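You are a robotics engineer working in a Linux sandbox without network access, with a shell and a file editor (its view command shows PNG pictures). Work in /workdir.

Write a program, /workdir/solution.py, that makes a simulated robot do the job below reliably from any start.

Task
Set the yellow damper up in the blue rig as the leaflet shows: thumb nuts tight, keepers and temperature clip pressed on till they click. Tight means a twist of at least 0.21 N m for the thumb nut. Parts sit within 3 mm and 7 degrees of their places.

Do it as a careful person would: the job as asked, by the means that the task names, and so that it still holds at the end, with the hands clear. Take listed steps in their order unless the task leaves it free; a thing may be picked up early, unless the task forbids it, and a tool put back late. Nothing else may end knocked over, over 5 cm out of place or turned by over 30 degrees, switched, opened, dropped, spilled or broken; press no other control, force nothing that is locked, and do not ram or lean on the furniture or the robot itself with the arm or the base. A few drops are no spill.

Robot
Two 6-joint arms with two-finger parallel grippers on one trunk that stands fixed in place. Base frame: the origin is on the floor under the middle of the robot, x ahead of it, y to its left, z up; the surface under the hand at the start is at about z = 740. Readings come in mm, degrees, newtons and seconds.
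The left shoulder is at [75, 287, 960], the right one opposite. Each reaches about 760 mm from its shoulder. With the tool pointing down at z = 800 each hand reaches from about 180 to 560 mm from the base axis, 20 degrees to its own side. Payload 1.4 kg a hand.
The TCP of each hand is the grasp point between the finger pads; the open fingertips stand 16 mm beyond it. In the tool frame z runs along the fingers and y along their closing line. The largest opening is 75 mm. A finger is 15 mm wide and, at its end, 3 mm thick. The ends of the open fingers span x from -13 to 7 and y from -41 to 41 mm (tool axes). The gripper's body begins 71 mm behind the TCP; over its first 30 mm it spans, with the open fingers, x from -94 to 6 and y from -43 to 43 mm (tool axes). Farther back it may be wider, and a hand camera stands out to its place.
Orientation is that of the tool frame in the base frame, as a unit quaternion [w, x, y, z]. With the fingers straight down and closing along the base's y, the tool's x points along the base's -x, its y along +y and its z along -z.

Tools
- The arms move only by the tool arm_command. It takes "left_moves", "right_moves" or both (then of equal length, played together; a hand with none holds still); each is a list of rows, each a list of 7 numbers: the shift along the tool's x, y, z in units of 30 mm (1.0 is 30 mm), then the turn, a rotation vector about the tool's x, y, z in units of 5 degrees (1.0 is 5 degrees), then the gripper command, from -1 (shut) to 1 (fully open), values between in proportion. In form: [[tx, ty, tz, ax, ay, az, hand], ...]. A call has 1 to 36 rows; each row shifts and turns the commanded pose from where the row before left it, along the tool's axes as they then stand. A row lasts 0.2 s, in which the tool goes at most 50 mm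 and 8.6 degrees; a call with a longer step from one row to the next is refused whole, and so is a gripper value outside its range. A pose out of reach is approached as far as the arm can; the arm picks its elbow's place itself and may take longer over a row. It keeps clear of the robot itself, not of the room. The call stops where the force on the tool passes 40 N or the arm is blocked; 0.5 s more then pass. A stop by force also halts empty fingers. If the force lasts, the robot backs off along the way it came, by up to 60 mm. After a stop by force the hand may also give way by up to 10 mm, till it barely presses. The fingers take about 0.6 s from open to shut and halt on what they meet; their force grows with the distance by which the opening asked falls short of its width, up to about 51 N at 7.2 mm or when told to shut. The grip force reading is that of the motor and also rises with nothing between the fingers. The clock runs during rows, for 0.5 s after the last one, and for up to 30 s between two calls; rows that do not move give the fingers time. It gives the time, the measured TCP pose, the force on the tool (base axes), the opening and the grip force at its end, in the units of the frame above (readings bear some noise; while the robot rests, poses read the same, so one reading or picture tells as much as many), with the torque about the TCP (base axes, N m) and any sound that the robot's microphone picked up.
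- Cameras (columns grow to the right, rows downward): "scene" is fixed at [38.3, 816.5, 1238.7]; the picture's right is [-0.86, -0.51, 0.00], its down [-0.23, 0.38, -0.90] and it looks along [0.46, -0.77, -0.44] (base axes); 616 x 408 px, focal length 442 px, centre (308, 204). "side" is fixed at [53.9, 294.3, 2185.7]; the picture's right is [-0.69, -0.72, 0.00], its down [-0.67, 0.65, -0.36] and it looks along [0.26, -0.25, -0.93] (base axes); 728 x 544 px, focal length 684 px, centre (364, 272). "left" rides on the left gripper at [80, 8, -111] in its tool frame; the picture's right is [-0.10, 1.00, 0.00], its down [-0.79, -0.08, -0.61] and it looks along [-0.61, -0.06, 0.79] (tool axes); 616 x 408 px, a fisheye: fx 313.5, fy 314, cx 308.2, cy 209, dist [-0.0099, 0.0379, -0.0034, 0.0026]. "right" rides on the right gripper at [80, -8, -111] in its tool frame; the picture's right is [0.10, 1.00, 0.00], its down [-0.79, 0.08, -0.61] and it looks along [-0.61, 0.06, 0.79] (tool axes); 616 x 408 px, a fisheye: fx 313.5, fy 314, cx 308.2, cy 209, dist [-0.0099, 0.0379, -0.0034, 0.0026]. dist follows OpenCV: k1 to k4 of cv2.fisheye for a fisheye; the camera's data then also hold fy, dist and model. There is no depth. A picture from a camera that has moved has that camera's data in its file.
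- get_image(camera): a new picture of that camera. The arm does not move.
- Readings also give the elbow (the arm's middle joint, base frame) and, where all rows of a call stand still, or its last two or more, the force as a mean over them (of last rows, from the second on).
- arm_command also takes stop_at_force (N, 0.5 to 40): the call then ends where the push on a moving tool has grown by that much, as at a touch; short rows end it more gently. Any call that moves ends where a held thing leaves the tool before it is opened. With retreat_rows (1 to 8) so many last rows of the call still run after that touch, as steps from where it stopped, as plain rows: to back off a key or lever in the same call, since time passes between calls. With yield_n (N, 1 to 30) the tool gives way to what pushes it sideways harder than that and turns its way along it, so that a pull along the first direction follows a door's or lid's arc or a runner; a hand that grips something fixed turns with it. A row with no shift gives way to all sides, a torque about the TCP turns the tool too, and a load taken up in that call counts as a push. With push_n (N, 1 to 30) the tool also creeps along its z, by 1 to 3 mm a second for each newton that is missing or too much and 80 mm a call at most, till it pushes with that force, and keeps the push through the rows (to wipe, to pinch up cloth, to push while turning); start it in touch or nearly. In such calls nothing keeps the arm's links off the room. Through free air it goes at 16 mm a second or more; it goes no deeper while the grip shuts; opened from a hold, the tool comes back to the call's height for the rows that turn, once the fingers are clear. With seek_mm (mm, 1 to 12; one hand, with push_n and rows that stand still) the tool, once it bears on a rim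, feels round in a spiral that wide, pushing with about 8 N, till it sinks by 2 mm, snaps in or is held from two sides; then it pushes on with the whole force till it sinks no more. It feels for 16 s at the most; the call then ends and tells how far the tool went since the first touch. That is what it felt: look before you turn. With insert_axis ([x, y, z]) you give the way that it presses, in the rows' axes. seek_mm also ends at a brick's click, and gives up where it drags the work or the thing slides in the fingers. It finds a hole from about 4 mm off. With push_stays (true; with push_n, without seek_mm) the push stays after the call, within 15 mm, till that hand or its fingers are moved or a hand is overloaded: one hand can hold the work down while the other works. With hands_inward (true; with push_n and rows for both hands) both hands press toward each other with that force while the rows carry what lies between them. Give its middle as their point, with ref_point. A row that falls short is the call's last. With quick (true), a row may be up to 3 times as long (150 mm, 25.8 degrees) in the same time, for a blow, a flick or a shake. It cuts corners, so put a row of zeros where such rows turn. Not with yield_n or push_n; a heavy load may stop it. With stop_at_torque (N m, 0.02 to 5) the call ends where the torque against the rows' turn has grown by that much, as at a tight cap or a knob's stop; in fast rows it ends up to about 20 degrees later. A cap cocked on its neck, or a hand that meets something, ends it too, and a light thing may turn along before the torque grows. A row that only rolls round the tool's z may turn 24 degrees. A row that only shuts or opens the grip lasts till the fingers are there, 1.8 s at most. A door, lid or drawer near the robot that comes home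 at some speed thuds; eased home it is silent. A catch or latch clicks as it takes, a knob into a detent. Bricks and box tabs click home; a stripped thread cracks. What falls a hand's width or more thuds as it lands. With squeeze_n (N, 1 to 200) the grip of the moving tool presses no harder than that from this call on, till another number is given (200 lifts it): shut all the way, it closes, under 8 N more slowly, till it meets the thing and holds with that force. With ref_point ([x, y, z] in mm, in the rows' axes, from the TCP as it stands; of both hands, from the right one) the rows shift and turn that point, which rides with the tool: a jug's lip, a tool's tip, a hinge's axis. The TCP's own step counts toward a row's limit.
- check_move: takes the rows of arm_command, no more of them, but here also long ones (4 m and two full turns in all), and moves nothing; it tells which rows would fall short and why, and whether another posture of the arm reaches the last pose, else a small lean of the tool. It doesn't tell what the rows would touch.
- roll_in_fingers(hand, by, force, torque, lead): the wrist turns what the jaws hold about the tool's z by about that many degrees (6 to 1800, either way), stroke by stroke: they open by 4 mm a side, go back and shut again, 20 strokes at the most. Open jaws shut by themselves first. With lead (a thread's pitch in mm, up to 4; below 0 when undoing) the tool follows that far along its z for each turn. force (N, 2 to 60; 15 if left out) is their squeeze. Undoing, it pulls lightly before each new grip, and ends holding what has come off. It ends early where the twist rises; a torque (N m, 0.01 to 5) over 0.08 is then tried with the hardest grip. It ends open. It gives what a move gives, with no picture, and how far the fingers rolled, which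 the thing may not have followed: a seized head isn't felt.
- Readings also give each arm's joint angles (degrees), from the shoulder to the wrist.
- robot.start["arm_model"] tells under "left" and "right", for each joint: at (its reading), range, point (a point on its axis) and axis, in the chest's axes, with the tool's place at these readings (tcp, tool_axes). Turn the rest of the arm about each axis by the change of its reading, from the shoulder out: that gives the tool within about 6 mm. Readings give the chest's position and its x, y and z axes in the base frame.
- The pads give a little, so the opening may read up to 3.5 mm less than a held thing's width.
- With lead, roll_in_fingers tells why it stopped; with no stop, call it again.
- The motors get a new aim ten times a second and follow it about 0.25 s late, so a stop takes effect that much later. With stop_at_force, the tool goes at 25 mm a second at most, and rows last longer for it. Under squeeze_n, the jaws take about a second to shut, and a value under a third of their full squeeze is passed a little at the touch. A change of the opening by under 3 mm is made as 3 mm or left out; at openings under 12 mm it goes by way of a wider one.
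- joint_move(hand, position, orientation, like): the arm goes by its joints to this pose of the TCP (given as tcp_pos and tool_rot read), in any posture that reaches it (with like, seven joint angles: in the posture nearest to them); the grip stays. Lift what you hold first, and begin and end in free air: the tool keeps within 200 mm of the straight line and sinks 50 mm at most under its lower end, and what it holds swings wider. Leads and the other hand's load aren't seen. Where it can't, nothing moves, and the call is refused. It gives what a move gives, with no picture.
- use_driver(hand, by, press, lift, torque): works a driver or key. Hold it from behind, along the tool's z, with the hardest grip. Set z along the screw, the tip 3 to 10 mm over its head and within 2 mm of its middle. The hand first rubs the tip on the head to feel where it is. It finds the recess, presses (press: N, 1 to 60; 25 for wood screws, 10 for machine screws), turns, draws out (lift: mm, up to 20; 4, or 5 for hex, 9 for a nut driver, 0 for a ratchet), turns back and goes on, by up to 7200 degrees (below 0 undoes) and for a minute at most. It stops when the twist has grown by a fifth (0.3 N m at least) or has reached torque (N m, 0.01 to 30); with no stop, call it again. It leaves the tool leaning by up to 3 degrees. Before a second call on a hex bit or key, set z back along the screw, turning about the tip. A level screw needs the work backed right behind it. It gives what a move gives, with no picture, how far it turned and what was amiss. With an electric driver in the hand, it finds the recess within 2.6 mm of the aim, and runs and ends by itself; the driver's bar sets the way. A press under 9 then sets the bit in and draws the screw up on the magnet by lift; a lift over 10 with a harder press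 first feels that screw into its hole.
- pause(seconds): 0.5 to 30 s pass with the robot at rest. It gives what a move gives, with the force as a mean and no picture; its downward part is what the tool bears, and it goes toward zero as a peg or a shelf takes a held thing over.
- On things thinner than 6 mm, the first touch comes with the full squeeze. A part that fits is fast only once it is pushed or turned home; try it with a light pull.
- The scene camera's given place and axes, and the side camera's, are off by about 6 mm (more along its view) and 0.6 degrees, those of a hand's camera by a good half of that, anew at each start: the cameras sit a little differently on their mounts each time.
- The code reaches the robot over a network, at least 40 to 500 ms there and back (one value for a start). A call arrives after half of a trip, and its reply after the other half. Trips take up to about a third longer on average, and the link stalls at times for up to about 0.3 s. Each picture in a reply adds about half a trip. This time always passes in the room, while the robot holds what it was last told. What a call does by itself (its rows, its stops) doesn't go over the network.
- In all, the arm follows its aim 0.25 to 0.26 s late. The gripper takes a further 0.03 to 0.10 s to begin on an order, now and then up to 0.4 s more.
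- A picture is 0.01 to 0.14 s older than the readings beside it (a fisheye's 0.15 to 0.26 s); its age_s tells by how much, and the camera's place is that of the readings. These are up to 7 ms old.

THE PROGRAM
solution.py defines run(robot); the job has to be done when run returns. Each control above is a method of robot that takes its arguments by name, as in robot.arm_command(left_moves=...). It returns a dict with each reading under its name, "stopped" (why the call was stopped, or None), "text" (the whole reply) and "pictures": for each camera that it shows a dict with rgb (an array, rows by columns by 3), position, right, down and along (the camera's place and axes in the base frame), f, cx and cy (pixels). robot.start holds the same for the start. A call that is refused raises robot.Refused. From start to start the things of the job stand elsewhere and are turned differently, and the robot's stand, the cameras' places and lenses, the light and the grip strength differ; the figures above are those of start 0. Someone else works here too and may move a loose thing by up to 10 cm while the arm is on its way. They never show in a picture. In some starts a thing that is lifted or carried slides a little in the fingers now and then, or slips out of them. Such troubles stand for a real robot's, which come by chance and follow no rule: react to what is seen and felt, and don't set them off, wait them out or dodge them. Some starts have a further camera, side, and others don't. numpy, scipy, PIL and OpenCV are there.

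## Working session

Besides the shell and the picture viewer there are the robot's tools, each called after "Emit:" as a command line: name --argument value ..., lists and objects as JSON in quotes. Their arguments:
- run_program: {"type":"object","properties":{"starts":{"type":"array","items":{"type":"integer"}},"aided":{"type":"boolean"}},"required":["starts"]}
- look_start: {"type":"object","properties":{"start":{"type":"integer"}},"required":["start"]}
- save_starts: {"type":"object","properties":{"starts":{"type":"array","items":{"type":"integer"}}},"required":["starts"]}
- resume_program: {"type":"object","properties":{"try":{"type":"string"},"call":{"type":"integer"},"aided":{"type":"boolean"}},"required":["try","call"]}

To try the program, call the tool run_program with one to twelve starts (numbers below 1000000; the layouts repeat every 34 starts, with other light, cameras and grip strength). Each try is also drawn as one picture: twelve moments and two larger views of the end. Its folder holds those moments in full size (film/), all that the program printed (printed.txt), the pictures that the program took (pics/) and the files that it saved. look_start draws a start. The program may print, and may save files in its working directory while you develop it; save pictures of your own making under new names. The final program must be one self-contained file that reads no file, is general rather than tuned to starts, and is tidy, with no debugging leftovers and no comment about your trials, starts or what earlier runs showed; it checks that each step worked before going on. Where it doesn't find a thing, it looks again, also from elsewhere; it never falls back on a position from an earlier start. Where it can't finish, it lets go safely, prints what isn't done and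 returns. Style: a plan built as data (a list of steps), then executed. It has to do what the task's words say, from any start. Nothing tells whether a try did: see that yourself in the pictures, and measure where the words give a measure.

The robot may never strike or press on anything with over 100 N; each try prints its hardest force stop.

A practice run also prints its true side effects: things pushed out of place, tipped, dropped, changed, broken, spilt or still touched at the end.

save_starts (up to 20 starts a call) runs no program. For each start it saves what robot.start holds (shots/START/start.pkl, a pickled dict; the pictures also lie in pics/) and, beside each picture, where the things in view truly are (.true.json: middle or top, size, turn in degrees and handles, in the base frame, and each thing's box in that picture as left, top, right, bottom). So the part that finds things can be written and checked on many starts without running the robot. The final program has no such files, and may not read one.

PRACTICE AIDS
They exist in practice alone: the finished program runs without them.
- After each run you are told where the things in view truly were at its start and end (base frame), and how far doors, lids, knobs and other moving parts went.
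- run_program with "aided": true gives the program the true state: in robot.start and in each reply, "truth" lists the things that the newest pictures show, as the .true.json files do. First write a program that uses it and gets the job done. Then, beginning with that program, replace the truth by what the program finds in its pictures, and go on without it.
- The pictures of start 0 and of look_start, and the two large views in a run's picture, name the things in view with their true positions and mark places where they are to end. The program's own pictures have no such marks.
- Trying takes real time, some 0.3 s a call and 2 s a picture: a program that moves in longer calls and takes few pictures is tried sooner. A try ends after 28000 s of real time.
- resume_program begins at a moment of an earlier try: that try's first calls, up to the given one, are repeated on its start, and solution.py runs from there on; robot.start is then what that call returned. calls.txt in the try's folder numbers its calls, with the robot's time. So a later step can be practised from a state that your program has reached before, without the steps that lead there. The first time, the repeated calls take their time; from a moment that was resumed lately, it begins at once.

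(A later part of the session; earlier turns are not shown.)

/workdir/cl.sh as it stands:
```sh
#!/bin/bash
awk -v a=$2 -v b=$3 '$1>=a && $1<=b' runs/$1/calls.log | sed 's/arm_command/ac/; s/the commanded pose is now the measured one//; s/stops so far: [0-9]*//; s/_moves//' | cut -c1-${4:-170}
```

```bash
cd /workdir && cat src/f_hand.py src/d_parts.py
```

```text
# ---------------------------------------------------------------- one hand

STIFFNESS = np.radians([80, 80, 80, 10, 10, 10])         # N m for a degree by which a joint trails its command
FRICTION = np.array([0.38, 0.5, 0.5, 0.7, 0.74, 0.64])   # how far each joint trails when it bears nothing
RUBBING = np.array([0, 0.08, 0.08, 0, 0, 0])             # and how much farther for each N m
PLAY = np.array([0.16, 0.07, 0.04, 0.07, 0.08, 0.07])    # how far each link trails its motor
JERK = np.array([[0.05, 0.2, 0.35, 0.12, 0.08, 0.08],    # how far each joint may miss a step onward
                 [0.08, 0.3, 0.45, 0.22, 0.12, 0.12]])   # and a step back
SUBSETS = np.array(list(itertools.product((0, 1), repeat=6)))[1:]
SHOULDER = np.eye(6)[1]
MOST_ROWS = 36
MOST_LEAD = 9.0  # a joint that trails its command by more for long counts as blocked


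class Setback(Exception):
    """A move didn't come off; the step may be tried again."""


class Hand:
    """An arm with its gripper and camera. Poses are true ones, as far as they are calibrated;
    joint angles are as the motors read them."""

    def __init__(self, robot, name):
        self.robot, self.name, self.side = robot, name, SIDES[name]
        self.base, self.offsets, self.sag = frame(), np.zeros(6), np.zeros(6)
        self.links, self.wood, self.heard = None, None, ""
        self.take_readings(robot.start)
        self.mount = inverse(forward(self.side, self.joints)) @ given_camera_pose(robot.start["pictures"][name])
        self.aim, self.aim_is_known, self.drag = self.joints, False, np.zeros(6)
        self.load, self.touching = np.zeros(6), False
        self.opening = FULL_OPENING

    def take_readings(self, reply):
        joints = np.delete(reply[self.name + "_joint angles"], 2)
        miss = reply[self.name + "_tcp_pos"] - forward(self.side, joints)[:3, 3]
        self.joints = joints + np.linalg.pinv(jacobian(self.side, joints, np.zeros(3))[:3]) @ miss
        self.links = np.clip(self.joints if self.links is None else self.links, self.joints - PLAY, self.joints + PLAY)
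        self.force = np.array(reply[self.name + "_ft_force"], float)
        self.torque = np.array(reply[self.name + "_wrist_torque"], float)
        self.width = reply[self.name + "_grip_width"]
        self.heard += str(reply.get("heard", ""))

    def pose_at(self, links):
        return self.base @ forward(self.side, links + self.offsets + self.sag * gravity_torques(self.side, links))

    def joints_for(self, poses):
        joints = backward(self.side, inverse(self.base) @ poses) - self.offsets
        return joints - self.sag * gravity_torques(self.side, joints)

    def within_reach(self, poses):
        """The poses, drawn toward the shoulder where the elbow would be too straight."""
        inward = (apply(self.base, shoulder(self.side)) - poses[..., :3, 3]) * (1, 1, 0)
        poses = poses.copy()
        for _ in range(50):
            poses[..., :3, 3] += inward / 300 * (self.joints_for(poses)[..., 2:3] < BENT)
        return poses

    @property
    def pose(self):
        return self.pose_at(self.links)

    def friction(self, joints):
        return FRICTION + RUBBING * np.abs(gravity_torques(self.side, joints))

    def look(self):
        self.take_readings(self.robot.pause(seconds=0.5))
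        view = View(self.robot.get_image(camera=self.name)["pictures"][self.name], self.pose @ self.mount)
        view.hand, view.links = self, self.links
        self.hide_fingers(view)
        return view

    def hide_fingers(self, view):
        view.free[4:-4, 4:-4] = 1
        for piece in finger_pieces(self.width):
            view.blank_out(apply(view.pose @ inverse(self.mount), piece), 2)

    def fix_aim(self, anew=False):
        """Gives an absolute command, so that the relative rows start from a known one."""
        if anew or not self.aim_is_known:
            pose = forward(self.side, self.aim)
            x, y, z, w = Rotation.from_matrix(pose[:3, :3]).as_quat()
            with contextlib.suppress(self.robot.Refused):
                reply = self.robot.joint_move(hand=self.name, position=pose[:3, 3].tolist(), orientation=[w, x, y, z],
                                              like=np.insert(self.aim, 2, 0).tolist())
                self.take_readings(reply)
                self.aim_is_known = True
                if reply["stopped"]:
                    self.lose_aim()
                    raise Setback(reply["stopped"])

    def lose_aim(self):
        self.aim, self.aim_is_known, self.drag = self.joints, False, np.zeros(6)

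    def command(self, aims, hold=0, may_stop=False, **options):
        """Plays commanded joint angles, one set a row. Returns why it stopped early, or None."""
        poses = forward(self.side, np.vstack([self.aim, *aims] + [aims[-1]] * hold))
        rows, grip = [], 2 * self.opening / FULL_OPENING - 1
        for start, end in zip(poses, poses[1:]):
            step = difference(inverse(start) @ end, frame())
            count = int(max(norm(step[:3]) / 48, norm(step[3:]) / 8.3)) + 1
            for done in range(count):
                shift = turn(step[3:], -done / count) @ step[:3]
                rows.append(np.r_[shift / count / 30, step[3:] / count / 5, grip].tolist())
        for first in range(0, len(rows), MOST_ROWS):
            reply = self.robot.arm_command(**{self.name + "_moves": rows[first:first + MOST_ROWS]}, **options)
            self.take_readings(reply)
            if reply["stopped"]:
                self.lose_aim()
                if may_stop:
                    return reply["stopped"]
                raise Setback(reply["stopped"])
        self.aim = aims[-1]
        return None

    def follow(self, path, hold=0, touching=False, lead=0, **options):
        """Moves through joint angles, one set a row, leading each joint by its friction and load.
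        touching: the hand may end up bearing on something. lead: what it takes to press on that."""
        if not self.touching:
            self.load = np.clip(self.aim - self.joints - self.drag * self.friction(self.joints), -6, 6)
        self.touching, aims = touching, []
        for previous, joints in zip([self.joints, *path], path):
            self.drag = np.clip(self.drag + 8 * (joints - previous), -1, 1)
            aims.append(joints + self.load + self.drag * self.friction(joints))
        return self.command(np.clip(np.array(aims) + lead, LOWEST + 1, HIGHEST - 1), hold, **options)

    def leads_to_bear(self, path, weight, point):
        """How the leads have to change along a path for a weight (N) that hangs at a point of the tool."""
        leads = weight * leads_to_press(self.side, np.vstack([self.joints, path]) + self.offsets, point)
        return leads[0] - leads[1:]

    def swing(self, joints, hold=0):
        """Goes to joint angles, all joints in step."""
        return self.follow(paced(self.side, [self.joints, joints]), hold)

    def slide(self, pose, stride=4.0, hold=0, **options):
        """Goes straight to a pose, stride mm a row."""
        start = self.pose
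        step = difference(pose, start)
        count = int(max(norm(step[:3]), 2 * norm(step[3:])) / stride) + 1
        path = self.joints_for(np.array([nudged(start, step * done / count) for done in range(count + 1)]))
        return self.follow(path[1:] + self.joints - path[0], hold, **options)

    def wheel(self, tool, centre, first, last, stride=7.5, hold=1, **options):
        """Goes from one angle to another of a tool pose that turns about the upright through a centre."""
        angles = np.linspace(first, last, int(abs(last - first) / stride) + 2)[1:]
        path = self.joints_for(np.array([nudged(tool, np.r_[np.zeros(5), angle], centre) for angle in angles]))
        return self.follow(path, hold, **options)

    def set_grip(self, opening, hold=0, **options):
        self.opening = opening
        return self.command([self.aim], hold, **options)

    def finest_step(self, miss, slopes):
        """The change of the joints that is likeliest to undo a miss."""
        chosen = slopes * SUBSETS[:, None]
        steps = np.linalg.solve(np.swapaxes(chosen, 1, 2) @ chosen + np.eye(6), (miss @ chosen)[..., None])[..., 0]
        jerks = np.where(steps * self.drag > 0, *JERK) * SUBSETS
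        step = steps[np.argmin(norm(miss - steps @ slopes.T) ** 2 + jerks ** 2 @ (slopes ** 2).sum(0) / 2)]
        return np.where(np.abs(step) > 0.02, step, 0)

    def home_in(self, pose, point, tolerance, tries=10):
        """Creeps till a point of the tool is where it is at pose. tolerance: along and about the three axes."""
        weights, band, stuck = 1 / np.array(tolerance), 2 * (self.friction(self.joints) + PLAY), np.zeros(6)
        start, wander = self.aim - self.joints, max(9 - self.joints[2] / 5, 0)  # a straight elbow wanders
        for _ in range(tries):
            if np.any(np.abs(self.aim - self.joints - start) > band + 3.5 + wander):
                raise Setback("something is in the hand's way")
            miss = weights * difference(pose @ frame(point), self.pose @ frame(point))
            if np.abs(miss).max() < 1:
                return
            step = self.finest_step(miss, weights[:, None] * jacobian(self.side, self.joints, point))
            way, before = np.sign(step), self.links
            take_up = band * np.where(way * self.drag > 0, 0.06 * stuck, 0.4 * (1 + np.abs(self.drag)))
            self.drag = np.where(way, way, self.drag)
            self.command(np.linspace(self.aim, self.aim + step + way * take_up, 4)[1:], 2)
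            stuck = np.where(way, way * (self.links - before) < np.abs(step) / 4, stuck)

    def dip_line(self, point):
        """How a point of the tool moves for each mm that the shoulder lowers it, and the degrees that takes."""
        slope = self.base[:3, :3] @ jacobian(self.side, self.joints, point)[:3, 1]
        return slope / -slope[2], 1 / -slope[2]

    def dip(self, point, z):
        """Lowers a point of the tool toward the height z by the shoulder alone, since the elbow moves in
        jerks. It presses with a few newtons on what it meets. Returns the height reached."""
        def height():
            return apply(self.pose, point)[2]

        step = SHOULDER * self.dip_line(point)[1]
        self.follow(self.joints + np.linspace(0, height() - z, 5)[1:, None] * step, 2, touching=True)
        if height() > z + 2:
            self.command([self.aim + min(height() - z, 6) * step], 2)
        return height()

    def push(self, joints, force, point):
        """At these joint angles, presses down for a second with a point of the tool."""
        lead = force * leads_to_press(self.side, joints + self.offsets, point)
        lasting = lead * min(1, MOST_LEAD / np.abs(lead).max())
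        self.fix_aim()
        self.touching = True
        self.command(joints + np.array([lasting] * 3 + [lead] * 3 + [lasting, lead / force]), may_stop=True)

    def relax(self, hold=1):
        """Commands the joints to where they are, so that the hand neither bears nor presses."""
        self.fix_aim()
        self.load, self.drag, self.touching = np.zeros(6), np.zeros(6), True
        self.command(np.linspace(self.aim, self.joints, 3)[1:], hold)


def leads_to_press(side, joints, point):
    """By how much the command has to lead joint angles (..., 6) for each newton that a point presses down with."""
    poses, points, axes = skeleton(side, joints)
    tip = (poses[..., :3, :3] @ point[..., None])[..., 0] + poses[..., :3, 3]
    return -np.cross(axes, tip[..., None, :] - points)[..., 2] / 1000 / STIFFNESS


def paced(side, corners, stride=28.0, twist=5.0):
    """Joint angles along a line of corners, evenly spaced for the tool, slower at both ends."""
    legs = [np.linspace(start, end, 4, endpoint=False) for start, end in zip(corners, corners[1:])]
    path = np.vstack([*legs, corners[-1]])
    poses = forward(side, path)
    steps = np.array([difference(*pair) for pair in zip(poses[1:], poses)])
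    rows = np.r_[0, np.cumsum(np.maximum(norm(steps[:, :3]) / stride, norm(steps[:, 3:]) / twist) + 1e-9)]
    pace = np.r_[0.3, 0.7, np.ones(max(int(np.ceil(rows[-1])) - 1, 0)), 0.7, 0.3]
    return np.stack([np.interp(np.cumsum(pace) / pace.sum() * rows[-1], rows, joint) for joint in path.T], -1)


# ---------------------------------------------------------------- the parts (z = 0 at the bottom)

def ring(radius, bore, height, bevel, foot=0.6):
    shape = Shape(1.2).cylinder((0, 0), radius, (foot, height - 0.1), "foot sides")
    return shape.circle((0, 0, height), radius - bevel).circle((0, 0, height), bore)


def block(xs, ys, height, holes, pin_top):
    """A block with dowel holes and an upright pin at the origin."""
    shape = Shape(1.5).box(xs, ys, (0.2, height), "top foot sides")
    for hole in holes:
        shape.circle((*hole, height), 4.2)
    return shape.cylinder((0, 0), 4.9, (height, pin_top - 0.2), "sides").circle((0, 0, pin_top), 3.8)


def bush_shape():
    return ring(14.2, 5.1, 27.2, 0.35, 20).cylinder((0, 0), 10.35, (2, 20), "foot sides").circle((0, 0, 0), 5.1)


def nut_shape():
    return ring(14.8, 5.5, 15.6, 0.4, 6).cylinder((0, 0), 10, (0, 6), "foot sides").circle((0, 0, 0), 5.5)


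def keeper_shape():
    shape = Shape(1.0).cylinder((0, 0), 7.8, (0.5, 13), "foot sides").cylinder((0, 0), 5.9, (13, 14.7), "top")
    return shape.circle((0, 0, 0), 3.2)


def damper_shape():
    shape = Shape(1.5)
    for y in (-125, 125):
        shape.cylinder((0, y), 16.8, (8.6, 27.2), "top foot sides").circle((0, y, 28), 11.8)
    shape.spacing = 2.5
    shape.cylinder((0, 18), 18, (-16.7, 104.9), "top foot sides", 1).cylinder((0, 18), 5.3, (-108, -16.7), "sides", 1)
    return shape.circle((0, 54.6, 18), 18, 1).circle((0, 75.7, 18), 18, 1)


def sensor_shape():
    shape = Shape(1.2)
    for y in (-100, 100):
        shape.cylinder((0, y), 7.3, (5, 11.3), "top").circle((0, y, 11.3), 3.9)
    shape.spacing = 2.0
    shape.box((-8, 8), (-23, 85), (1.7, 14.2), "top foot sides").rectangle((-4.7, 4.7), (-0.2, 60.2), 15.9)
    return shape.cylinder((0, 8), 2.5, (-93, -23), "", 1)


def clip_shape():
    shape = Shape(1.5).box((-22.7, 22.7), (-9.6, 9.6), (26.2, 30.5), "top foot sides")
    for xs in ((-22.7, -19), (19, 22.7)):
        shape.box(xs, (-9.6, 9.6), (0.5, 26.2), "foot sides")
    shape.box((-11.8, 11.8), (-9.6, 9.6), (31, 46), "sides").rectangle((-11.6, 11.6), (-8.2, 8.2), 47.5)
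    return shape.circle((-5, 0, 48.3), 1.9).circle((5, 0, 48.3), 1.9)


def stand_shape():
    shape = Shape(2.0).box((-25, 25), (-55, 55), (0.5, 7.5), "top")
    for y in (-30, 30):
        shape.cylinder((0, y), 7.5, (7.5, 19), "").cylinder((0, y), 3.5, (19, 26), "")
    return shape


def leaflet_shape():
    """The leaflet, which leans back from its foot at x = 0."""
    shape, lean = Shape(4.0), 0.554
    for z in range(0, 280, 20):
        shape.box((lean * z, lean * z + 40), (-210, 210), (z, z + 20), "")
    return shape.path([(100 * lean, -210, 100), (0, -210, 2), (0, 210, 2), (100 * lean, 210, 100)])


def holds(points, axes, width, cost=0.0, spot=FINGER_END):
    """Ways to pinch a part: where a spot of the fingers meets it, and along which axis. Later points cost more."""
    return [(np.array(point, float), axis, width, cost + 0.25 * rank, np.array(spot, float))
            for rank, point in enumerate(points) for axis in axes]


def round_holds(ys, z, rises, width, cost=0.0, most=24):
    """Ways to pinch a round bar that lies along y at a height z, also with the hand rolled about it."""
    return [hold for roll in range(-most, most + 1, 8) for hold in holds(
        [(0, y, z) + rise * turn(Y, roll) @ Z for y in ys for rise in rises],
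        [turn(Y, roll) @ axis for axis in ACROSS], width, cost + min(abs(roll) / 8, 3))]


def up(x, y, heights):
    return [(x, y, z) for z in heights]


def beside(z):
    return [(0, -4.5, z), (0, 4.5, z)]


def lying(shape, rotation):
    """The pose in which a shape, so turned, touches the table about the origin."""
    points = skin_of(shape, 1.0) @ rotation.T
    return frame(-np.r_[points[:, :2].mean(0), points[:, 2].min()], rotation)


ACROSS, LENGTHWISE = (X, -X), (Y, -Y)
ALL_ROUND = [turn(Z, yaw) @ X for yaw in range(0, 360, 15)]
UPRIGHT = frame()
ROUND = 24
GREYS = ("grey", "black")


@dataclass(eq=False)
class Kind:
    name: str
    shape: Shape
    colours: tuple             # its colours, as the pictures are sorted into them
    level: float               # the height at which its outline is sought
    symmetry: int = 1          # how many times it repeats in a turn about its z
    holds: list = field(default_factory=list)
    rests: tuple = (UPRIGHT,)  # the poses in which it can lie on the table
    lookalikes: tuple = ()     # the moves about its middle after which its outline is about the same
    plainly: float = 0.35      # the share of its edges that pictures confirm at the least
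    weight: float = 0.0        # N, where it matters
    eyes: tuple = ((0, 0, 0),)  # where it goes on pins, if they are far apart
    topples: tuple = ()        # the turns (axis, degrees) after which it can come to rest when it falls
    rescues: list = field(default_factory=list)  # further holds by which to pick it up then

    def tumbles(self):
        return tuple(lying(self.shape, turn(*topple)) for topple in self.topples)

    def period(self, rest):
        """After how many degrees about the upright it lies the same again."""
        return 360 / self.symmetry if abs(rest[2, 2]) > 0.98 else 360


LEAFLET = Kind("leaflet", leaflet_shape(), (*GREYS, "teal", "blue"), 2,
               lookalikes=[flat(0, y, 0) for y in (-50, -25, 25, 50)])
STAND = Kind("washer stand", stand_shape(), GREYS, 2, 2)
LOAD_CELL = Kind("load cell", block((-18, 18), (-18, 80), 20, [(0, 41), (0, 67)], 71), (*GREYS, "purple"), 18, 1,
                 holds([(0, y, 14) for y in (32, 42, 22)], ACROSS, 36) + holds(up(0, 0, (36, 46)), ALL_ROUND, 9.6, 2),
                 lookalikes=[flat(0, 0, 0, 180)], weight=2.3, topples=((Y, 90), (Y, -90), (X, -146)))
CROSSHEAD = Kind("crosshead", block((-28, 28), (-42, 17), 20, [(-17, -28), (17, -28)], 71), ("red",), 9, 1,
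                 holds([(0, y, 14) for y in (-12, -4)], ACROSS, 56) + holds([(0, -12.5, 14)], LENGTHWISE, 59)
                 + holds(up(0, 0, (36, 46)), ALL_ROUND, 9.6, 1),
                 lookalikes=[flat(0, 0, 0, yaw) for yaw in (90, 180, 270)], weight=1.9,
                 topples=((Y, 90), (Y, -90), (X, 90), (X, -90), (X, 126)))
SPACER = Kind("spacer", ring(14.65, 5.1, 12, 0.6), ("teal",), 8, ROUND, holds(up(0, 0, (9.5, 11, 12.5, 14)), [X], 29),
              topples=((X, 90),), rescues=holds([(0, 0, 6), (0, 0, 16), *beside(6)], [X], 29))
DAMPER = Kind("damper", damper_shape(), (*GREYS, "yellow", "green"), 18, 1,
              round_holds((25, 35, 45, 55), 18, (-3, 1), 36), weight=6.3, eyes=((0, 125, 0), (0, -125, 0)),
              topples=((Y, 30), (Y, -30), (Y, 90), (Y, -90)), rescues=round_holds((30, 50), 18, (0, 4), 36, 1, 128))
BUSH = Kind("bush", bush_shape(), ("red",), 18, ROUND, holds(up(0, 0, (24, 26, 28, 30)), [X], 29),
            topples=((X, 180), (X, 78)), rescues=holds([*up(0, 0, (6, 2)), *beside(6)], [X], 21))
WASHER = Kind("washer", ring(15.7, 5.6, 3.1, 0), GREYS, 2, ROUND, holds(up(0, 0, (3, 4.5, 6)), [X], 32), plainly=0.17,
              rescues=[hold for corner in FINGER_CORNERS for hold in holds(up(0, 0, (1.6, 2.3)), [X], 32, 3, corner)])
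NUT = Kind("thumb nut", nut_shape(), ("yellow",), 8, ROUND, holds(up(0, 0, (10, 11.5, 13, 14.5)), [X], 30), plainly=0.3,
           topples=((X, 180), (X, 90), (X, 51)), rescues=holds([*up(0, 0, (5, 3.5)), *beside(10)], [X], 30))
SENSOR = Kind("sensor", sensor_shape(), (*GREYS, "purple"), 8, 1,
              holds([(0, y, z) for y in (20, 5, 35, 50) for z in (10, 13)], ACROSS, 16)
              + round_holds((-42, -52), 8, (2.5, 4.5), 5, 10), eyes=((0, 100, 0), (0, -100, 0)),
              topples=((Y, 90), (Y, -90), (Y, 180)), rescues=round_holds((-34,), 8, (3, 5), 5, 10, 176))
KEEPER = Kind("keeper", keeper_shape(), ("black",), 8, ROUND, holds(up(0, 0, (9.5, 11, 12.5, 14)), [X], 16),
              topples=((X, 180), (X, 90)), rescues=holds([*beside(2), *beside(9.5)], [X], 16))
CLIP = Kind("temperature clip", clip_shape(), ("green",), 8, 2,
            holds([(0, y, z) for z in (41, 44) for y in (0, 4)], ACROSS, 24) + holds(up(0, 0, (38, 41)), [Y], 20, 5)
            + holds([(0, y, 24) for y in (2, 4.5)], ACROSS, 45.4, 1)
            + holds([(0, y, 36.6) for y in (2, 4.5)], (Z, -Z), 21.5, 2),
            (frame((0, 25, 9.8), turn(X, 90)), UPRIGHT), topples=((Y, 90), (X, 180)),
            rescues=holds([(x, 0, 22) for x in (-20, 20)], [Y], 19.2))
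SADDLE = Kind("saddle", block((-46, 46), (-13, 13), 11.7, [(-34, 0), (34, 0)], 45), GREYS, 8, 2,
              holds(up(0, 0, (9.5, 11, 12.5)), [Y], 26) + holds(up(0, 0, (25, 30)), ALL_ROUND[:12], 9.6, 1),
              topples=((X, 90), (Y, 141)), rescues=holds([(x, 0, 5) for x in (0, -20, 20)], [Y], 26))
WEIGHT = Kind("weight", ring(24.8, 5.4, 13.2, 0), GREYS, 8, ROUND, holds(up(0, 0, (9.5, 11, 12.5, 14)), [X], 50),
              weight=1.7, topples=((X, 90),), rescues=holds(up(0, 0, (6, 17)), [X], 50))


@dataclass(eq=False)
class Thing:
    kind: Kind
    pose: np.ndarray
    handled: bool = False

    @property
    def body(self):
        return self.kind.shape, self.pose

    @property
    def eyes(self):
        return apply(self.pose, self.kind.eyes)

    @property
    def middle(self):
        return apply(self.pose, self.kind.shape.middle)

    @property
    def tumbled(self):
        """Whether it lies otherwise than in one of its rests."""
        return all(abs(self.pose[2, 2] - rest[2, 2]) > 0.3 or norm(np.abs(self.pose[2, :3]) - np.abs(rest[2, :3])) > 0.2
                   for rest in self.kind.rests)

    @property
    def spin(self):
        """The degrees about the upright that move its ends by 1 mm; 0 if no turn changes it."""
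        return 60 / self.kind.shape.reach * (self.kind.period(self.pose) > 360 / ROUND)

    def distance(self, points):
        return self.kind.shape.distance(apply(inverse(self.pose), points))

    def overlaps(self, other):
        return other.distance(apply(self.pose, self.kind.shape.points)).min() < -2 or self.apart(other.pose) < 12

    def apart(self, pose):
        """How far its middle is from where it would be at that pose."""
        return norm(self.middle - apply(pose, self.kind.shape.middle))
```

```bash
cd /workdir && grep -n "SETBACK" runs/048_start117/log.txt | cut -c1-150; cat dev.py
```

```text
136:[394 729] SETBACK forced drop
160:[448 855] SETBACK it had to be tipped over
303:[745 1323] SETBACK forced drop
380:[964 1731] SETBACK stopped in row 5 (right hand): the arm was blocked; the commanded pose is now the measured one
397:[1030 1836] SETBACK it slipped out of the fingers
399:[1035 1848] SETBACK the arm didn't get where it was sent
425:[1207 2139] SETBACK it is nowhere to be seen
442:[1283 2272] SETBACK it is nowhere to be seen
448:[1359 2394] SETBACK it is nowhere to be seen
457:[1435 2523] SETBACK it is nowhere to be seen
458:[1511 2659] SETBACK it is nowhere to be seen
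485:[1613 2844] SETBACK it is nowhere to be seen
505:[1701 2994] SETBACK it is nowhere to be seen
550:[1830 3207] SETBACK forced drop
596:[1920 3400] SETBACK it had to be tipped over
import sys;sys.path.insert(0,'/workdir')
import sol
from sol import *
import pickle,time,os,re
np.set_printoptions(suppress=True,precision=2,linewidth=200)
KINDS={k.name:k for k in vars(sol).values() if isinstance(k,Kind)}
TRUE={'load cell':'load cell','crosshead':'crosshead block','damper':'test damper','spacer':'eye spacer','bush':'eye bush','washer':'eye washer','weight':'load weight','sensor':'stroke sensor','saddle':'load saddle','thumb nut':'thumb nut','keeper':'sensor keeper'}
class Spy:
    def __init__(s,robot,n=0): s.r=robot;s.n=n;s.start=robot.start;s.Refused=robot.Refused;s.truth=None;s.t=robot.start.get('time_s',0);s.f=open('calls.log','a')
    def __getattr__(s,k):
        def call(**kw):
            key='left_moves' if 'left_moves' in kw else 'right_moves'
            if G.drop and G.carrying and k=='arm_command' and len(kw[key])>=9:
                j=min(G.drop,len(kw[key])-4);G.drop=0;rows=[list(x) for x in kw[key][:j+3]]
                for x in rows[j:]: x[6]=1
                s.r.arm_command(**{key:rows});r=s.r.arm_command(**{key:[[0,0,0,0,0,0,-1]]*3});s.n+=2;r['stopped']='forced drop';return r
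            r=getattr(s.r,k)(**kw);s.n+=1;s.truth=r.get('truth',s.truth);s.t=r.get('time_s',s.t)
            h='left' if 'left_moves' in kw or kw.get('hand')=='left' else 'right'
            if k!='get_image':
                t=r['text'];ex=[l for l in t.split('\n') if not re.match(r'(left|right)[_ ]|time_s|chest',l)]
                s.f.write('%d %s %.1f %s %s F%s T%s w%s %s %s\n'%(s.n,k,s.t,h,r.get(h+'_tcp_pos'),r.get(h+'_ft_force'),r.get(h+'_wrist_torque'),r.get(h+'_grip_width'),{a:(len(b) if 'moves' in a else b) for a,b in kw.items() if a not in('position','orientation','like','hand')},' | '.join(ex)[:600]));s.f.flush()
            return r
        return call
class G: drop=0;carrying=False;drops={};spy=None;k=0;last=None;f=None;views=[]
def say(*a):
    if G.f is None: G.f=open('log.txt','a')
    print('[%d %.0f]'%(G.spy.n,G.spy.t),*[('%.2f'%x if isinstance(x,float) else x) for x in a],file=G.f,flush=True)
def note(*a):
    if a[0]=='surveyed': G.views=a[1];return
    if a[0]=='candidate' and G.spy.n<95: return
    if len(a)>1 and isinstance(a[1],View):
        v,bodies,fit=a[1:4]
        if G.last is None or G.last[0] is not v:
            G.k+=1;G.last=(v,cv2.resize(v.rgb[...,::-1].copy(),None,fx=2,fy=2,interpolation=cv2.INTER_CUBIC))
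            os.makedirs('o',exist_ok=True)
        im=G.last[1];col=(255,0,255) if a[0]!='rig' else (0,255,0)
        for u in v.project(v.visible_edges(bodies)[0]): cv2.circle(im,tuple(((u+.5)*32-8).astype(int)),12,col,-1,cv2.LINE_AA,4)
        cv2.imwrite('o/%04d.jpg'%G.spy.n,im)
        names={id(k.shape):k.name for k in KINDS.values()}
        with open('views.pkl','ab') as f: pickle.dump(dict(n=G.spy.n,tag=a[0],png=cv2.imencode('.png',v.rgb)[1],free=cv2.imencode('.png',v.free)[1],pose=v.pose,focal=v.focal,centre=v.centre,lens=v.lens,tool=v.pose@inverse(v.hand.mount),hand=v.hand.name,wood=v.hand.wood,bodies=[(names.get(id(s),'rig'),p) for s,p in bodies],truth=G.spy.truth,support=fit.support),f)
        say(a[0],'step',fit.step,'sup',fit.support,'n',fit.count,*a[4:])
    else: say(*a)
sol.note=note
def dump(b,name):
    hs=[{k:v for k,v in vars(h).items() if k!='robot'} for h in b.hands]
    pickle.dump((G.spy.n,hs,[[(t.kind.name,t.pose) for t in L] for L in (b.loose,b.placed)],b.working and b.working.name),open(name+'.pkl','wb'));say('checkpoint',name)
def restore(robot,path):
    n,hs,L,w=pickle.load(open(path,'rb'));G.spy=Spy(robot,n);b=Fitter.__new__(Fitter);b.hands=[]
    for d in hs:
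        h=Hand.__new__(Hand);h.heard='';vars(h).update(d);h.robot=G.spy;b.hands.append(h)
    b.loose,b.placed=[[Thing(KINDS[k],p) for k,p in l] for l in L];b.working=next((h for h in b.hands if h.name==w),None)
    b.grip=b.doubtful=None;b.shunned=[];b.dropped=set();b.chance=np.random.default_rng(0)
    return b
def fresh(robot):
    G.spy=Spy(robot);return Fitter(G.spy)
def survey(b):
    b.survey();views=G.views;pickle.dump([dict(hand=v.hand.name,links=v.links,png=cv2.imencode('.png',v.rgb)[1]) for v in views]+[G.spy.start],open('sv.pkl','wb'));dump(b,'c0')
def go(b,first=None,last=18):
    first=len(b.placed) if first is None else first;failed=set()
    for i in range(first,last):
        if any(j in failed for j in NEEDS.get(i,())): failed.add(i);continue
        G.drop=G.drops.get(i,0);t=time.process_time();ok=b.carry_out(STEPS[i]);say('STEP',i,'ok' if ok else 'FAILED','cpu',time.process_time()-t,tr(STEPS[i].kind))
        if not ok:
            print('FAILED',i);failed.add(i)
            if i<5: break
            b.doubtful=None
            with contextlib.suppress(Setback): b.put_right(STEPS[i])
        dump(b,'c%d'%(i+1))
    if last==18: b.stand_down(STEPS[i])
def tr(kind):
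    return [(t['centre'],t['yaw'],t['tilt'],t['foot_top_z']) for t in G.spy.truth or [] if t['name']==TRUE.get(kind.name) or 'clip' in t['name'] and kind is CLIP]
_cmd=Hand.command
def _command(h,aims,hold=0,**o):
    a0,q0=h.aim.copy(),h.joints.copy();r=_cmd(h,aims,hold,**o)
    with open('moves.pkl','ab') as f: pickle.dump(dict(n=G.spy.n,hand=h.name,a0=a0,q0=q0,aims=np.array(aims),hold=hold,q1=h.joints.copy(),F=h.force,T=h.torque,w=h.width,touch=h.touching,stop=r,load=h.load.copy()),f)
    return r
Hand.command=_command
def peek(h,kind):
    os.makedirs('o',exist_ok=True);v=h.look();cv2.imwrite('o/%04d.jpg'%G.spy.n,cv2.resize(v.rgb[...,::-1].copy(),None,fx=2,fy=2,interpolation=cv2.INTER_CUBIC));return tr(kind)
NEEDS={7:[5],8:[6],9:[7],10:[8],12:[11],13:[11],16:[15],17:[16]}
_travel=Bench.travel
def _trav(b,hand,pose,grip=None):
    G.carrying=bool(grip)
    try: return _travel(b,hand,pose,grip)
    finally: G.carrying=False
Bench.travel=_trav
_again=Fitter.find_again
def _ag(b,thing,step):
    try: _again(b,thing,step)
    finally: say('again',thing.kind.name,[(t.middle,round(tilt_of(t.pose))) for t in b.loose if t.kind is thing.kind],tr(thing.kind))
Fitter.find_again=_ag
```

```bash
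cd /workdir && sed -n 370,430p runs/048_start117/log.txt | grep -v "rig step\|base step" | sed 's/  */ /g' | cut -c1-200; ./cl.sh 048_start117 1025 1040 220
```

```text
[929 1670] checkpoint c10
[929 1670] == thumb nut tight on the crosshead pin right 15.14 30 True 60.00 pitch 45.00 at [ 0. 0. 11.5] [ -90.38 -408.13 0. ]
[935 1686] pick look step [-0.11 -0.06 -0.35 -0. -0. 0. ] sup 0.55 n 188 0.00
[941 1696] shut 29.10 30 [ 1.4 0.48 0.22 -0.17 -0.32 -0.23]
[946 1704] held step [ 0.04 0.01 -0.13 0.11 -0.08 0. ] sup 0.61 n 131
[959 1722] held step [-0.12 -0.05 -0.32 -0.08 0.01 -0. ] sup 0.59 n 129
[964 1731] SETBACK stopped in row 5 (right hand): the arm was blocked; the commanded pose is now the measured one
[967 1734] pushed sideways [ 0.75 0.09 -0.65 -0.78 0.54 -0.7 ]
[979 1749] after step [-0.12 -0.57 -2. 0.01 0.13 0. ] sup 0.56 n 372 [0.2, 0.55, 0.56, 0.56]
[979 1749] after step [-0.12 -0.57 -2. 0.01 0.13 0. ] sup 0.56 n 372 [0.2, 0.55, 0.56, 0.56]
[979 1749] there 0.56 0.14 0.60
[979 1749] again thumb nut [(array([ -0.49, -102.81, 97.96]), 0)] [([614.0, 225.0, 831.0], -30.0, 0, [823.0, 839.0]), ([614.0, -25.0, 838.0], -42.0, 0, [830.0, 846.0])]
[979 1749] == thumb nut tight on the crosshead pin right 16.14 30 True 60.00 pitch 44.88 at [ 0. 0. 11.5] [ -0.5 -102.8 90. ]
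[983 1756] pick look step [-0.11 -0.32 -0.41 -0. 0. 0. ] sup 0.66 n 188 0.15
[993 1772] shut 29.10 30 [ 0.48 1.1 -0.14 0.16 -0.02 0.22]
[995 1776] pushed sideways [ 5.43 4.23 10.94 -0.36 -3.54 -2.2 ]
[1001 1788] stroke 60.01 stopped in row 12 (right hand): the arm was blocked (hand on something outside); the commanded pose is now the measured one 60.01 [-0.25 0.17 -0.03] [-2.54 -2.73 -0.76] 
[1007 1798] stroke 43.88 stopped in row 8 (right hand): the held thing left the tool; the commanded pose is now the measured one 103.89 [ 0.08 -0.06 -0.01] [-26.09 -1. -37.78] 
[1013 1808] stroke 32.59 stopped in row 7 (right hand): the torque grew by the amount asked; the commanded pose is now the measured one 136.48 [ 0.14 0.19 -0.03] [-23.03 -0.96 -44.42] 
[1019 1818] stroke 35.92 stopped in row 7 (right hand): the torque grew by the amount asked; the commanded pose is now the measured one 172.40 [0.11 0.23 0.06] [-20.56 1.67 -41.56] 
[1025 1828] stroke 39.27 stopped in row 7 (right hand): the held thing left the tool; the commanded pose is now the measured one 211.67 [ 0.01 -0.05 -0.04] [-30.2 -5.49 -45.13] 
[1030 1836] SETBACK it slipped out of the fingers
[1035 1848] again thumb nut [] [([614.0, 225.0, 831.0], -29.0, 0, [823.0, 839.0]), ([616.0, -25.0, 837.0], 82.0, 0, [829.0, 845.0])]
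[1035 1848] SETBACK the arm didn't get where it was sent
[1054 1886] candidate thumb nut [ 39.68 -61.46 28.8 ] 90.00 -115.53 0.47 0.19
[1054 1886] closer [ 39.68 -61.46 28.8 ] 90.00 0
[1131 2010] candidate thumb nut [75.73 53.9 7.54] 180.00 90.00 0.42 0.37
[1131 2010] candidate thumb nut [27.45 51.16 21.96] 0.00 -0.00 0.49 0.24
[1131 2010] candidate thumb nut [ 47.67 119.45 21.96] 0.00 0.00 0.47 0.23
[1131 2010] candidate thumb nut [ 42.15 111.26 21.54] 180.00 -90.00 0.50 0.40
[1131 2010] candidate thumb nut [41.44 54.85 21.54] 180.00 -90.00 0.47 0.29
[1131 2010] candidate thumb nut [38.5 5.47 21.54] 180.00 -90.00 0.41 0.20
[1131 2010] candidate thumb nut [43.01 65.7 28.8 ] 90.00 167.92 0.58 0.22
[1131 2010] candidate thumb nut [42.22 71.17 28.8 ] 90.00 4.30 0.54 0.22
[1131 2010] candidate thumb nut [35.98 38.22 28.8 ] 90.00 45.73 0.49 0.34
[1131 2010] candidate thumb nut [25.66 38.45 28.8 ] 90.00 -60.70 0.49 0.25
[1131 2010] candidate thumb nut [33.02 58.37 26.78] 51.00 161.06 0.53 0.19
[1131 2010] candidate thumb nut [27.68 52.95 26.78] 51.00 -93.86 0.53 0.22
[1131 2010] candidate thumb nut [31.11 49.63 26.78] 51.00 77.96 0.52 0.31
[1131 2010] closer [ 42.15 111.26 21.54] 180.00 0
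[1131 2010] closer [75.73 53.9 7.54] 180.00 0
[1131 2010] closer [35.98 38.22 28.8 ] 90.00 0
[1131 2010] closer [43.01 65.7 28.8 ] 90.00 0
[1131 2010] again thumb nut [] [([614.0, 225.0, 831.0], -29.0, 0, [823.0, 839.0]), ([616.0, -25.0, 837.0], 82.0, 0, [829.0, 845.0])]
[1207 2139] candidate thumb nut [72.02 57.08 14.8 ] 90.00 179.96 0.42 0.18
[1207 2139] candidate thumb nut [ 29.72 122.05 28.8 ] 90.00 -39.00 0.40 0.19
[1207 2139] candidate thumb nut [ 25.27 115.98 26.78] 51.00 -47.20 0.39 0.19
[1207 2139] closer [ 25.27 115.98 26.78] 51.00 0
[1207 2139] closer [72.02 57.08 14.8 ] 90.00 0
[1207 2139] SETBACK it is nowhere to be seen
[1283 2272] candidate thumb nut [139.64 112.87 14.8 ] 90.00 105.00 0.45 0.19
[1283 2272] candidate thumb nut [138.03 122.61 14.8 ] 90.00 -85.75 0.44 0.20
[1283 2272] candidate thumb nut [137.45 126.27 12.78] 51.00 104.35 0.40 0.24
[1283 2272] candidate thumb nut [ 50.13 103.59 21.96] 0.00 0.00 0.40 0.28
[1283 2272] candidate thumb nut [50.11 85.39 21.96] 0.00 -0.00 0.36 0.33
1025 ac 1828.5 right [581.0, -25.3, 804.6] F[4.8, 4.2, 2.3] T[0.01, -0.05, -0.04] w0.0 {'right': 11, 'stop_at_torque': 0.42}  | stopped in row 7 (right hand): the held thing left the tool; 
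1026 joint_move 1829.3 right [575.9, -27.9, 796.7] F[1.5, 1.0, 1.1] T[0.0, -0.01, 0.01] w0.0 {} 
1027 ac 1830.5 right [573.6, -29.2, 795.8] F[1.1, 1.1, 1.4] T[0.04, -0.06, 0.05] w0.0 {'right': 3} 
1028 ac 1831.9 right [572.8, -32.2, 796.4] F[-0.8, 1.8, 3.1] T[0.1, -0.05, -0.02] w39.0 {'right': 2} 
1029 ac 1834.4 right [588.1, -36.6, 801.4] F[3.8, 3.4, 1.5] T[-0.03, 0.01, -0.14] w39.0 {'right': 9} 
1030 ac 1835.6 right [589.3, -39.4, 802.0] F[3.9, 3.2, 1.6] T[0.13, -0.25, -0.05] w23.7 {'right': 2} 
1031 ac 1837.2 right [587.6, -39.7, 800.0] F[3.9, 2.5, 6.9] T[0.21, -0.51, -0.02] w23.7 {'right': 5} 
1032 ac 1839.0 right [586.1, -39.7, 799.4] F[1.4, 0.7, 0.7] T[-0.01, -0.07, 0.0] w40.5 {'right': 3} 
1033 ac 1841.0 right [566.2, -50.8, 796.1] F[4.0, 1.9, 0.4] T[0.01, -0.05, -0.06] w40.5 {'right': 7} 
1034 joint_move 1841.9 right [566.1, -50.8, 796.1] F[4.7, 2.8, 0.4] T[-0.01, -0.02, -0.09] w40.5 {} 
1035 ac 1847.8 right [545.5, -125.9, 797.2] F[8.0, 0.9, 4.3] T[-0.01, -0.48, 0.02] w40.2 {'right': 26} 
1036 joint_move 1849.1 right [545.0, -123.4, 797.5] F[-1.7, -0.5, 3.9] T[-0.08, -0.35, -0.12] w40.5 {} 
1037 ac 1851.9 right [530.0, -142.5, 860.0] F[4.2, 1.6, -0.2] T[0.01, 0.03, 0.03] w40.5 {'right': 10} 
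1038 pause 1853.0 right [529.1, -142.6, 859.7] F[4.1, 0.0, 0.5] T[0.02, 0.02, 0.01] w40.5 {'seconds': 0.5} 
1040 joint_move 1854.0 right [529.1, -142.5, 859.7] F[3.3, 1.1, 0.9] T[0.03, -0.02, 0.02] w40.5 {} 
```

```bash
cd /workdir && ./cl.sh 048_start117 941 1001 230; cat mvs.py
```

```text
941 ac 1695.7 right [518.6, -327.6, 755.0] F[-4.3, -0.3, 1.8] T[0.0, -0.02, 0.03] w29.1 {'right': 2} 
942 ac 1697.5 right [516.5, -327.4, 781.5] F[0.3, -0.9, -3.5] T[-0.02, -0.02, -0.01] w29.1 {'right': 6} 
943 joint_move 1698.3 right [515.8, -327.6, 781.1] F[-0.6, 0.5, -3.1] T[-0.02, -0.05, -0.01] w29.1 {} 
944 ac 1702.6 right [615.7, -27.6, 868.7] F[-6.5, -2.0, -0.2] T[-0.07, -0.03, -0.04] w29.1 {'right': 18} 
945 pause 1703.7 right [615.2, -27.7, 868.4] F[-6.0, -3.0, -1.0] T[-0.05, -0.02, -0.04] w29.1 {'seconds': 0.5} 
947 ac 1705.5 right [611.6, -26.9, 852.0] F[0.8, 0.0, 0.6] T[-0.02, 0.01, 0.0] w29.1 {'right': 5} 
948 ac 1707.1 right [612.9, -27.4, 848.1] F[0.1, -1.6, 0.9] T[0.0, 0.07, 0.0] w28.8 {'right': 5} 
949 ac 1708.7 right [613.6, -27.4, 849.5] F[4.6, 0.5, -2.1] T[-0.03, -0.02, 0.04] w28.8 {'right': 5} 
950 ac 1710.2 right [613.6, -27.4, 849.8] F[5.5, 1.5, -4.2] T[0.0, 0.01, 0.03] w28.8 {'right': 5} 
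951 ac 1711.8 right [613.4, -27.4, 850.2] F[8.8, 2.6, -3.8] T[-0.05, 0.06, 0.03] w28.8 {'right': 5} 
952 ac 1713.4 right [613.3, -27.3, 850.3] F[3.6, 0.8, -4.9] T[-0.02, -0.08, -0.01] w28.8 {'right': 5} 
953 ac 1715.0 right [613.2, -27.4, 850.5] F[4.6, 0.4, -7.4] T[-0.06, -0.08, -0.03] w28.8 {'right': 5} 
954 ac 1716.6 right [613.0, -27.6, 850.9] F[9.3, 3.2, -6.0] T[-0.06, -0.06, 0.02] w28.8 {'right': 5} 
955 ac 1718.2 right [613.0, -27.5, 851.0] F[8.6, 1.8, -7.8] T[-0.05, -0.11, 0.04] w28.8 {'right': 5} 
956 ac 1719.8 right [613.1, -27.5, 851.3] F[6.6, 0.8, -8.7] T[-0.07, -0.11, 0.01] w28.8 {'right': 5} 
957 ac 1721.4 right [613.4, -27.4, 851.8] F[6.5, 1.6, -8.3] T[-0.1, -0.1, -0.02] w28.8 {'right': 5} 
958 pause 1722.5 right [613.4, -27.4, 851.9] F[6.7, 1.4, -8.9] T[-0.12, -0.15, -0.01] w28.8 {'seconds': 0.5} 
960 ac 1723.7 right [613.5, -27.4, 852.9] F[3.1, 0.0, -8.7] T[-0.13, -0.12, -0.04] w28.8 {'right': 2} 
961 ac 1725.3 right [613.6, -27.3, 853.3] F[3.0, 0.3, -8.9] T[-0.14, -0.07, -0.03] w28.8 {'right': 5} 
962 ac 1726.9 right [613.8, -27.2, 853.6] F[4.8, 0.0, -9.0] T[-0.2, -0.06, -0.04] w28.8 {'right': 5} 
963 ac 1728.5 right [613.8, -27.2, 854.0] F[5.1, 1.1, -8.4] T[-0.22, -0.03, -0.03] w28.8 {'right': 5} 
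964 ac 1730.6 right [612.8, -29.3, 848.9] F[1.9, 1.0, -2.7] T[-0.05, -0.02, -0.01] w28.8 {'right': 5}  | stopped in row 5 (right hand): the arm was blocked; 
965 joint_move 1731.4 right [612.7, -30.1, 848.2] F[1.1, 0.9, -1.5] T[-0.08, 0.04, 0.0] w28.8 {} 
966 ac 1732.6 right [612.8, -30.3, 848.1] F[0.9, 1.5, -0.1] T[-0.03, 0.05, 0.03] w28.8 {'right': 3} 
967 ac 1734.2 right [612.4, -27.3, 847.9] F[-6.9, -4.5, 1.9] T[0.07, -0.18, 0.09] w28.8 {'right': 5} 
968 ac 1735.2 right [613.4, -30.3, 849.0] F[6.9, 2.7, 0.0] T[0.02, 0.2, -0.02] w28.8 {'right': 2} 
969 ac 1736.4 right [613.3, -30.3, 848.2] F[2.1, 1.3, -0.6] T[0.01, 0.15, 0.03] w28.8 {'right': 3} 
970 ac 1737.8 right [613.3, -30.2, 848.2] F[0.2, -0.1, 1.0] T[0.02, -0.05, 0.01] w39.6 {'right': 3} 
971 ac 1739.6 right [614.6, -30.0, 874.2] F[-0.3, 0.6, -1.6] T[0.02, 0.0, -0.01] w39.6 {'right': 6} 
972 joint_move 1740.4 right [613.0, -30.7, 874.0] F[-0.6, 0.2, -1.9] T[0.02, -0.03, 0.01] w39.6 {} 
973 ac 1742.7 right [601.9, -36.7, 885.3] F[4.8, 2.9, 0.4] T[0.0, 0.01, 0.02] w39.6 {'right': 8} 
974 pause 1743.8 right [601.9, -36.9, 885.3] F[3.5, 1.9, 0.0] T[-0.03, 0.04, 0.03] w39.6 {'seconds': 0.5} 
976 joint_move 1744.7 right [601.9, -36.9, 885.4] F[3.7, 0.0, 0.1] T[0.01, -0.01, 0.04] w39.6 {} 
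977 ac 1748.2 right [589.0, -21.7, 882.7] F[4.9, 2.8, -0.5] T[-0.02, 0.09, 0.05] w39.6 {'right': 14} 
978 pause 1749.3 right [589.1, -21.8, 882.8] F[4.5, 2.2, -1.0] T[-0.03, 0.07, 0.04] w39.6 {'seconds': 0.5} 
980 joint_move 1752.0 right [588.9, -21.6, 882.9] F[3.9, 2.0, 0.6] T[-0.06, 0.06, 0.09] w39.6 {} 
981 ac 1754.9 right [598.1, -31.6, 874.3] F[2.6, 1.4, 0.1] T[-0.02, 0.03, -0.05] w39.6 {'right': 10} 
982 pause 1756.0 right [598.1, -31.7, 874.2] F[0.4, 1.1, 0.3] T[-0.01, 0.02, -0.05] w39.6 {'seconds': 0.5} 
984 ac 1757.8 right [605.9, -32.2, 865.8] F[-4.8, -2.0, 0.1] T[-0.03, 0.02, -0.02] w39.6 {'right': 5} 
985 ac 1759.4 right [608.3, -30.9, 865.5] F[-4.1, -2.4, 1.3] T[-0.05, -0.04, -0.01] w39.6 {'right': 5} 
986 ac 1761.0 right [607.3, -30.8, 862.3] F[-4.0, -1.3, 0.5] T[-0.01, -0.02, 0.02] w39.6 {'right': 5} 
987 ac 1762.6 right [606.6, -30.7, 861.9] F[-2.1, -0.8, 0.5] T[-0.04, -0.07, -0.02] w39.6 {'right': 5} 
988 ac 1764.2 right [603.7, -32.4, 859.3] F[-5.4, -1.2, -0.3] T[0.06, -0.04, -0.04] w39.6 {'right': 5} 
989 ac 1765.8 right [604.6, -32.2, 860.0] F[-2.3, -1.1, 1.5] T[0.0, 0.05, -0.05] w39.6 {'right': 5} 
990 ac 1767.3 right [607.9, -29.8, 844.3] F[-5.2, -1.7, 1.0] T[0.01, 0.04, 0.01] w39.6 {'right': 5} 
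991 ac 1769.0 right [611.1, -26.5, 846.7] F[-5.3, -2.5, 0.3] T[0.02, 0.04, 0.0] w39.6 {'right': 5} 
992 ac 1770.7 right [609.9, -24.8, 846.7] F[-5.2, -1.8, -0.3] T[0.01, -0.02, -0.05] w39.6 {'right': 5} 
993 ac 1772.3 right [610.0, -24.8, 846.7] F[-4.6, -3.2, 0.3] T[0.08, 0.0, 0.02] w29.1 {'right': 2} 
994 ac 1774.7 right [603.2, -24.8, 836.8] F[-0.5, 1.1, 2.4] T[0.04, -0.18, 0.07] w29.1 {'right': 9, 'stop_at_torque': 0.42} 
995 ac 1776.2 right [607.7, -20.2, 847.5] F[-0.2, -1.8, 6.6] T[0.22, 0.02, 0.04] w29.1 {'right': 5} 
996 ac 1778.0 right [611.2, -23.4, 849.4] F[0.7, -0.1, 1.5] T[0.0, -0.18, -0.06] w29.1 {'right': 6} 
997 ac 1779.2 right [611.1, -23.0, 849.4] F[-1.5, -1.0, -0.5] T[0.07, -0.14, 0.01] w29.1 {'right': 3} 
998 ac 1780.4 right [611.0, -22.7, 849.3] F[-1.8, -1.5, -0.7] T[0.01, -0.01, 0.01] w39.0 {'right': 2} 
999 ac 1782.8 right [607.7, -28.4, 841.7] F[4.0, 0.8, -1.1] T[-0.04, 0.03, -0.04] w39.0 {'right': 9} 
1000 ac 1784.0 right [608.3, -29.5, 841.5] F[1.8, 0.7, 0.0] T[0.09, -0.1, -0.02] w29.4 {'right': 2} 
1001 ac 1787.5 right [604.0, -22.0, 847.4] F[-0.1, 0.7, 0.9] T[-0.25, 0.17, -0.03] w29.4 {'right': 12, 'stop_at_torque': 0.42}  | stopped in row 12 (right hand): the arm was blocked (hand on something outside); 
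from fv import *
d,c,n0,n1=sys.argv[1],*map(int,sys.argv[2:5]);b=rest('runs/%s/c%d.pkl'%(d,c))
for m in moves(d):
    if n0<=m['n']<=n1:
        h=next(h for h in b.hands if h.name==m['hand']);P=h.pose_at(m['q1'])
        print(m['n'],h.name[0],m['q1'].round(1),(m['aims'][-1]-m['q1']).round(1),apply(P,FINGER_END).round(1),'F',m['F'].round().astype(int),'w',m['w'],len(m['aims']),(m['stop'] or '')[20:60])
```

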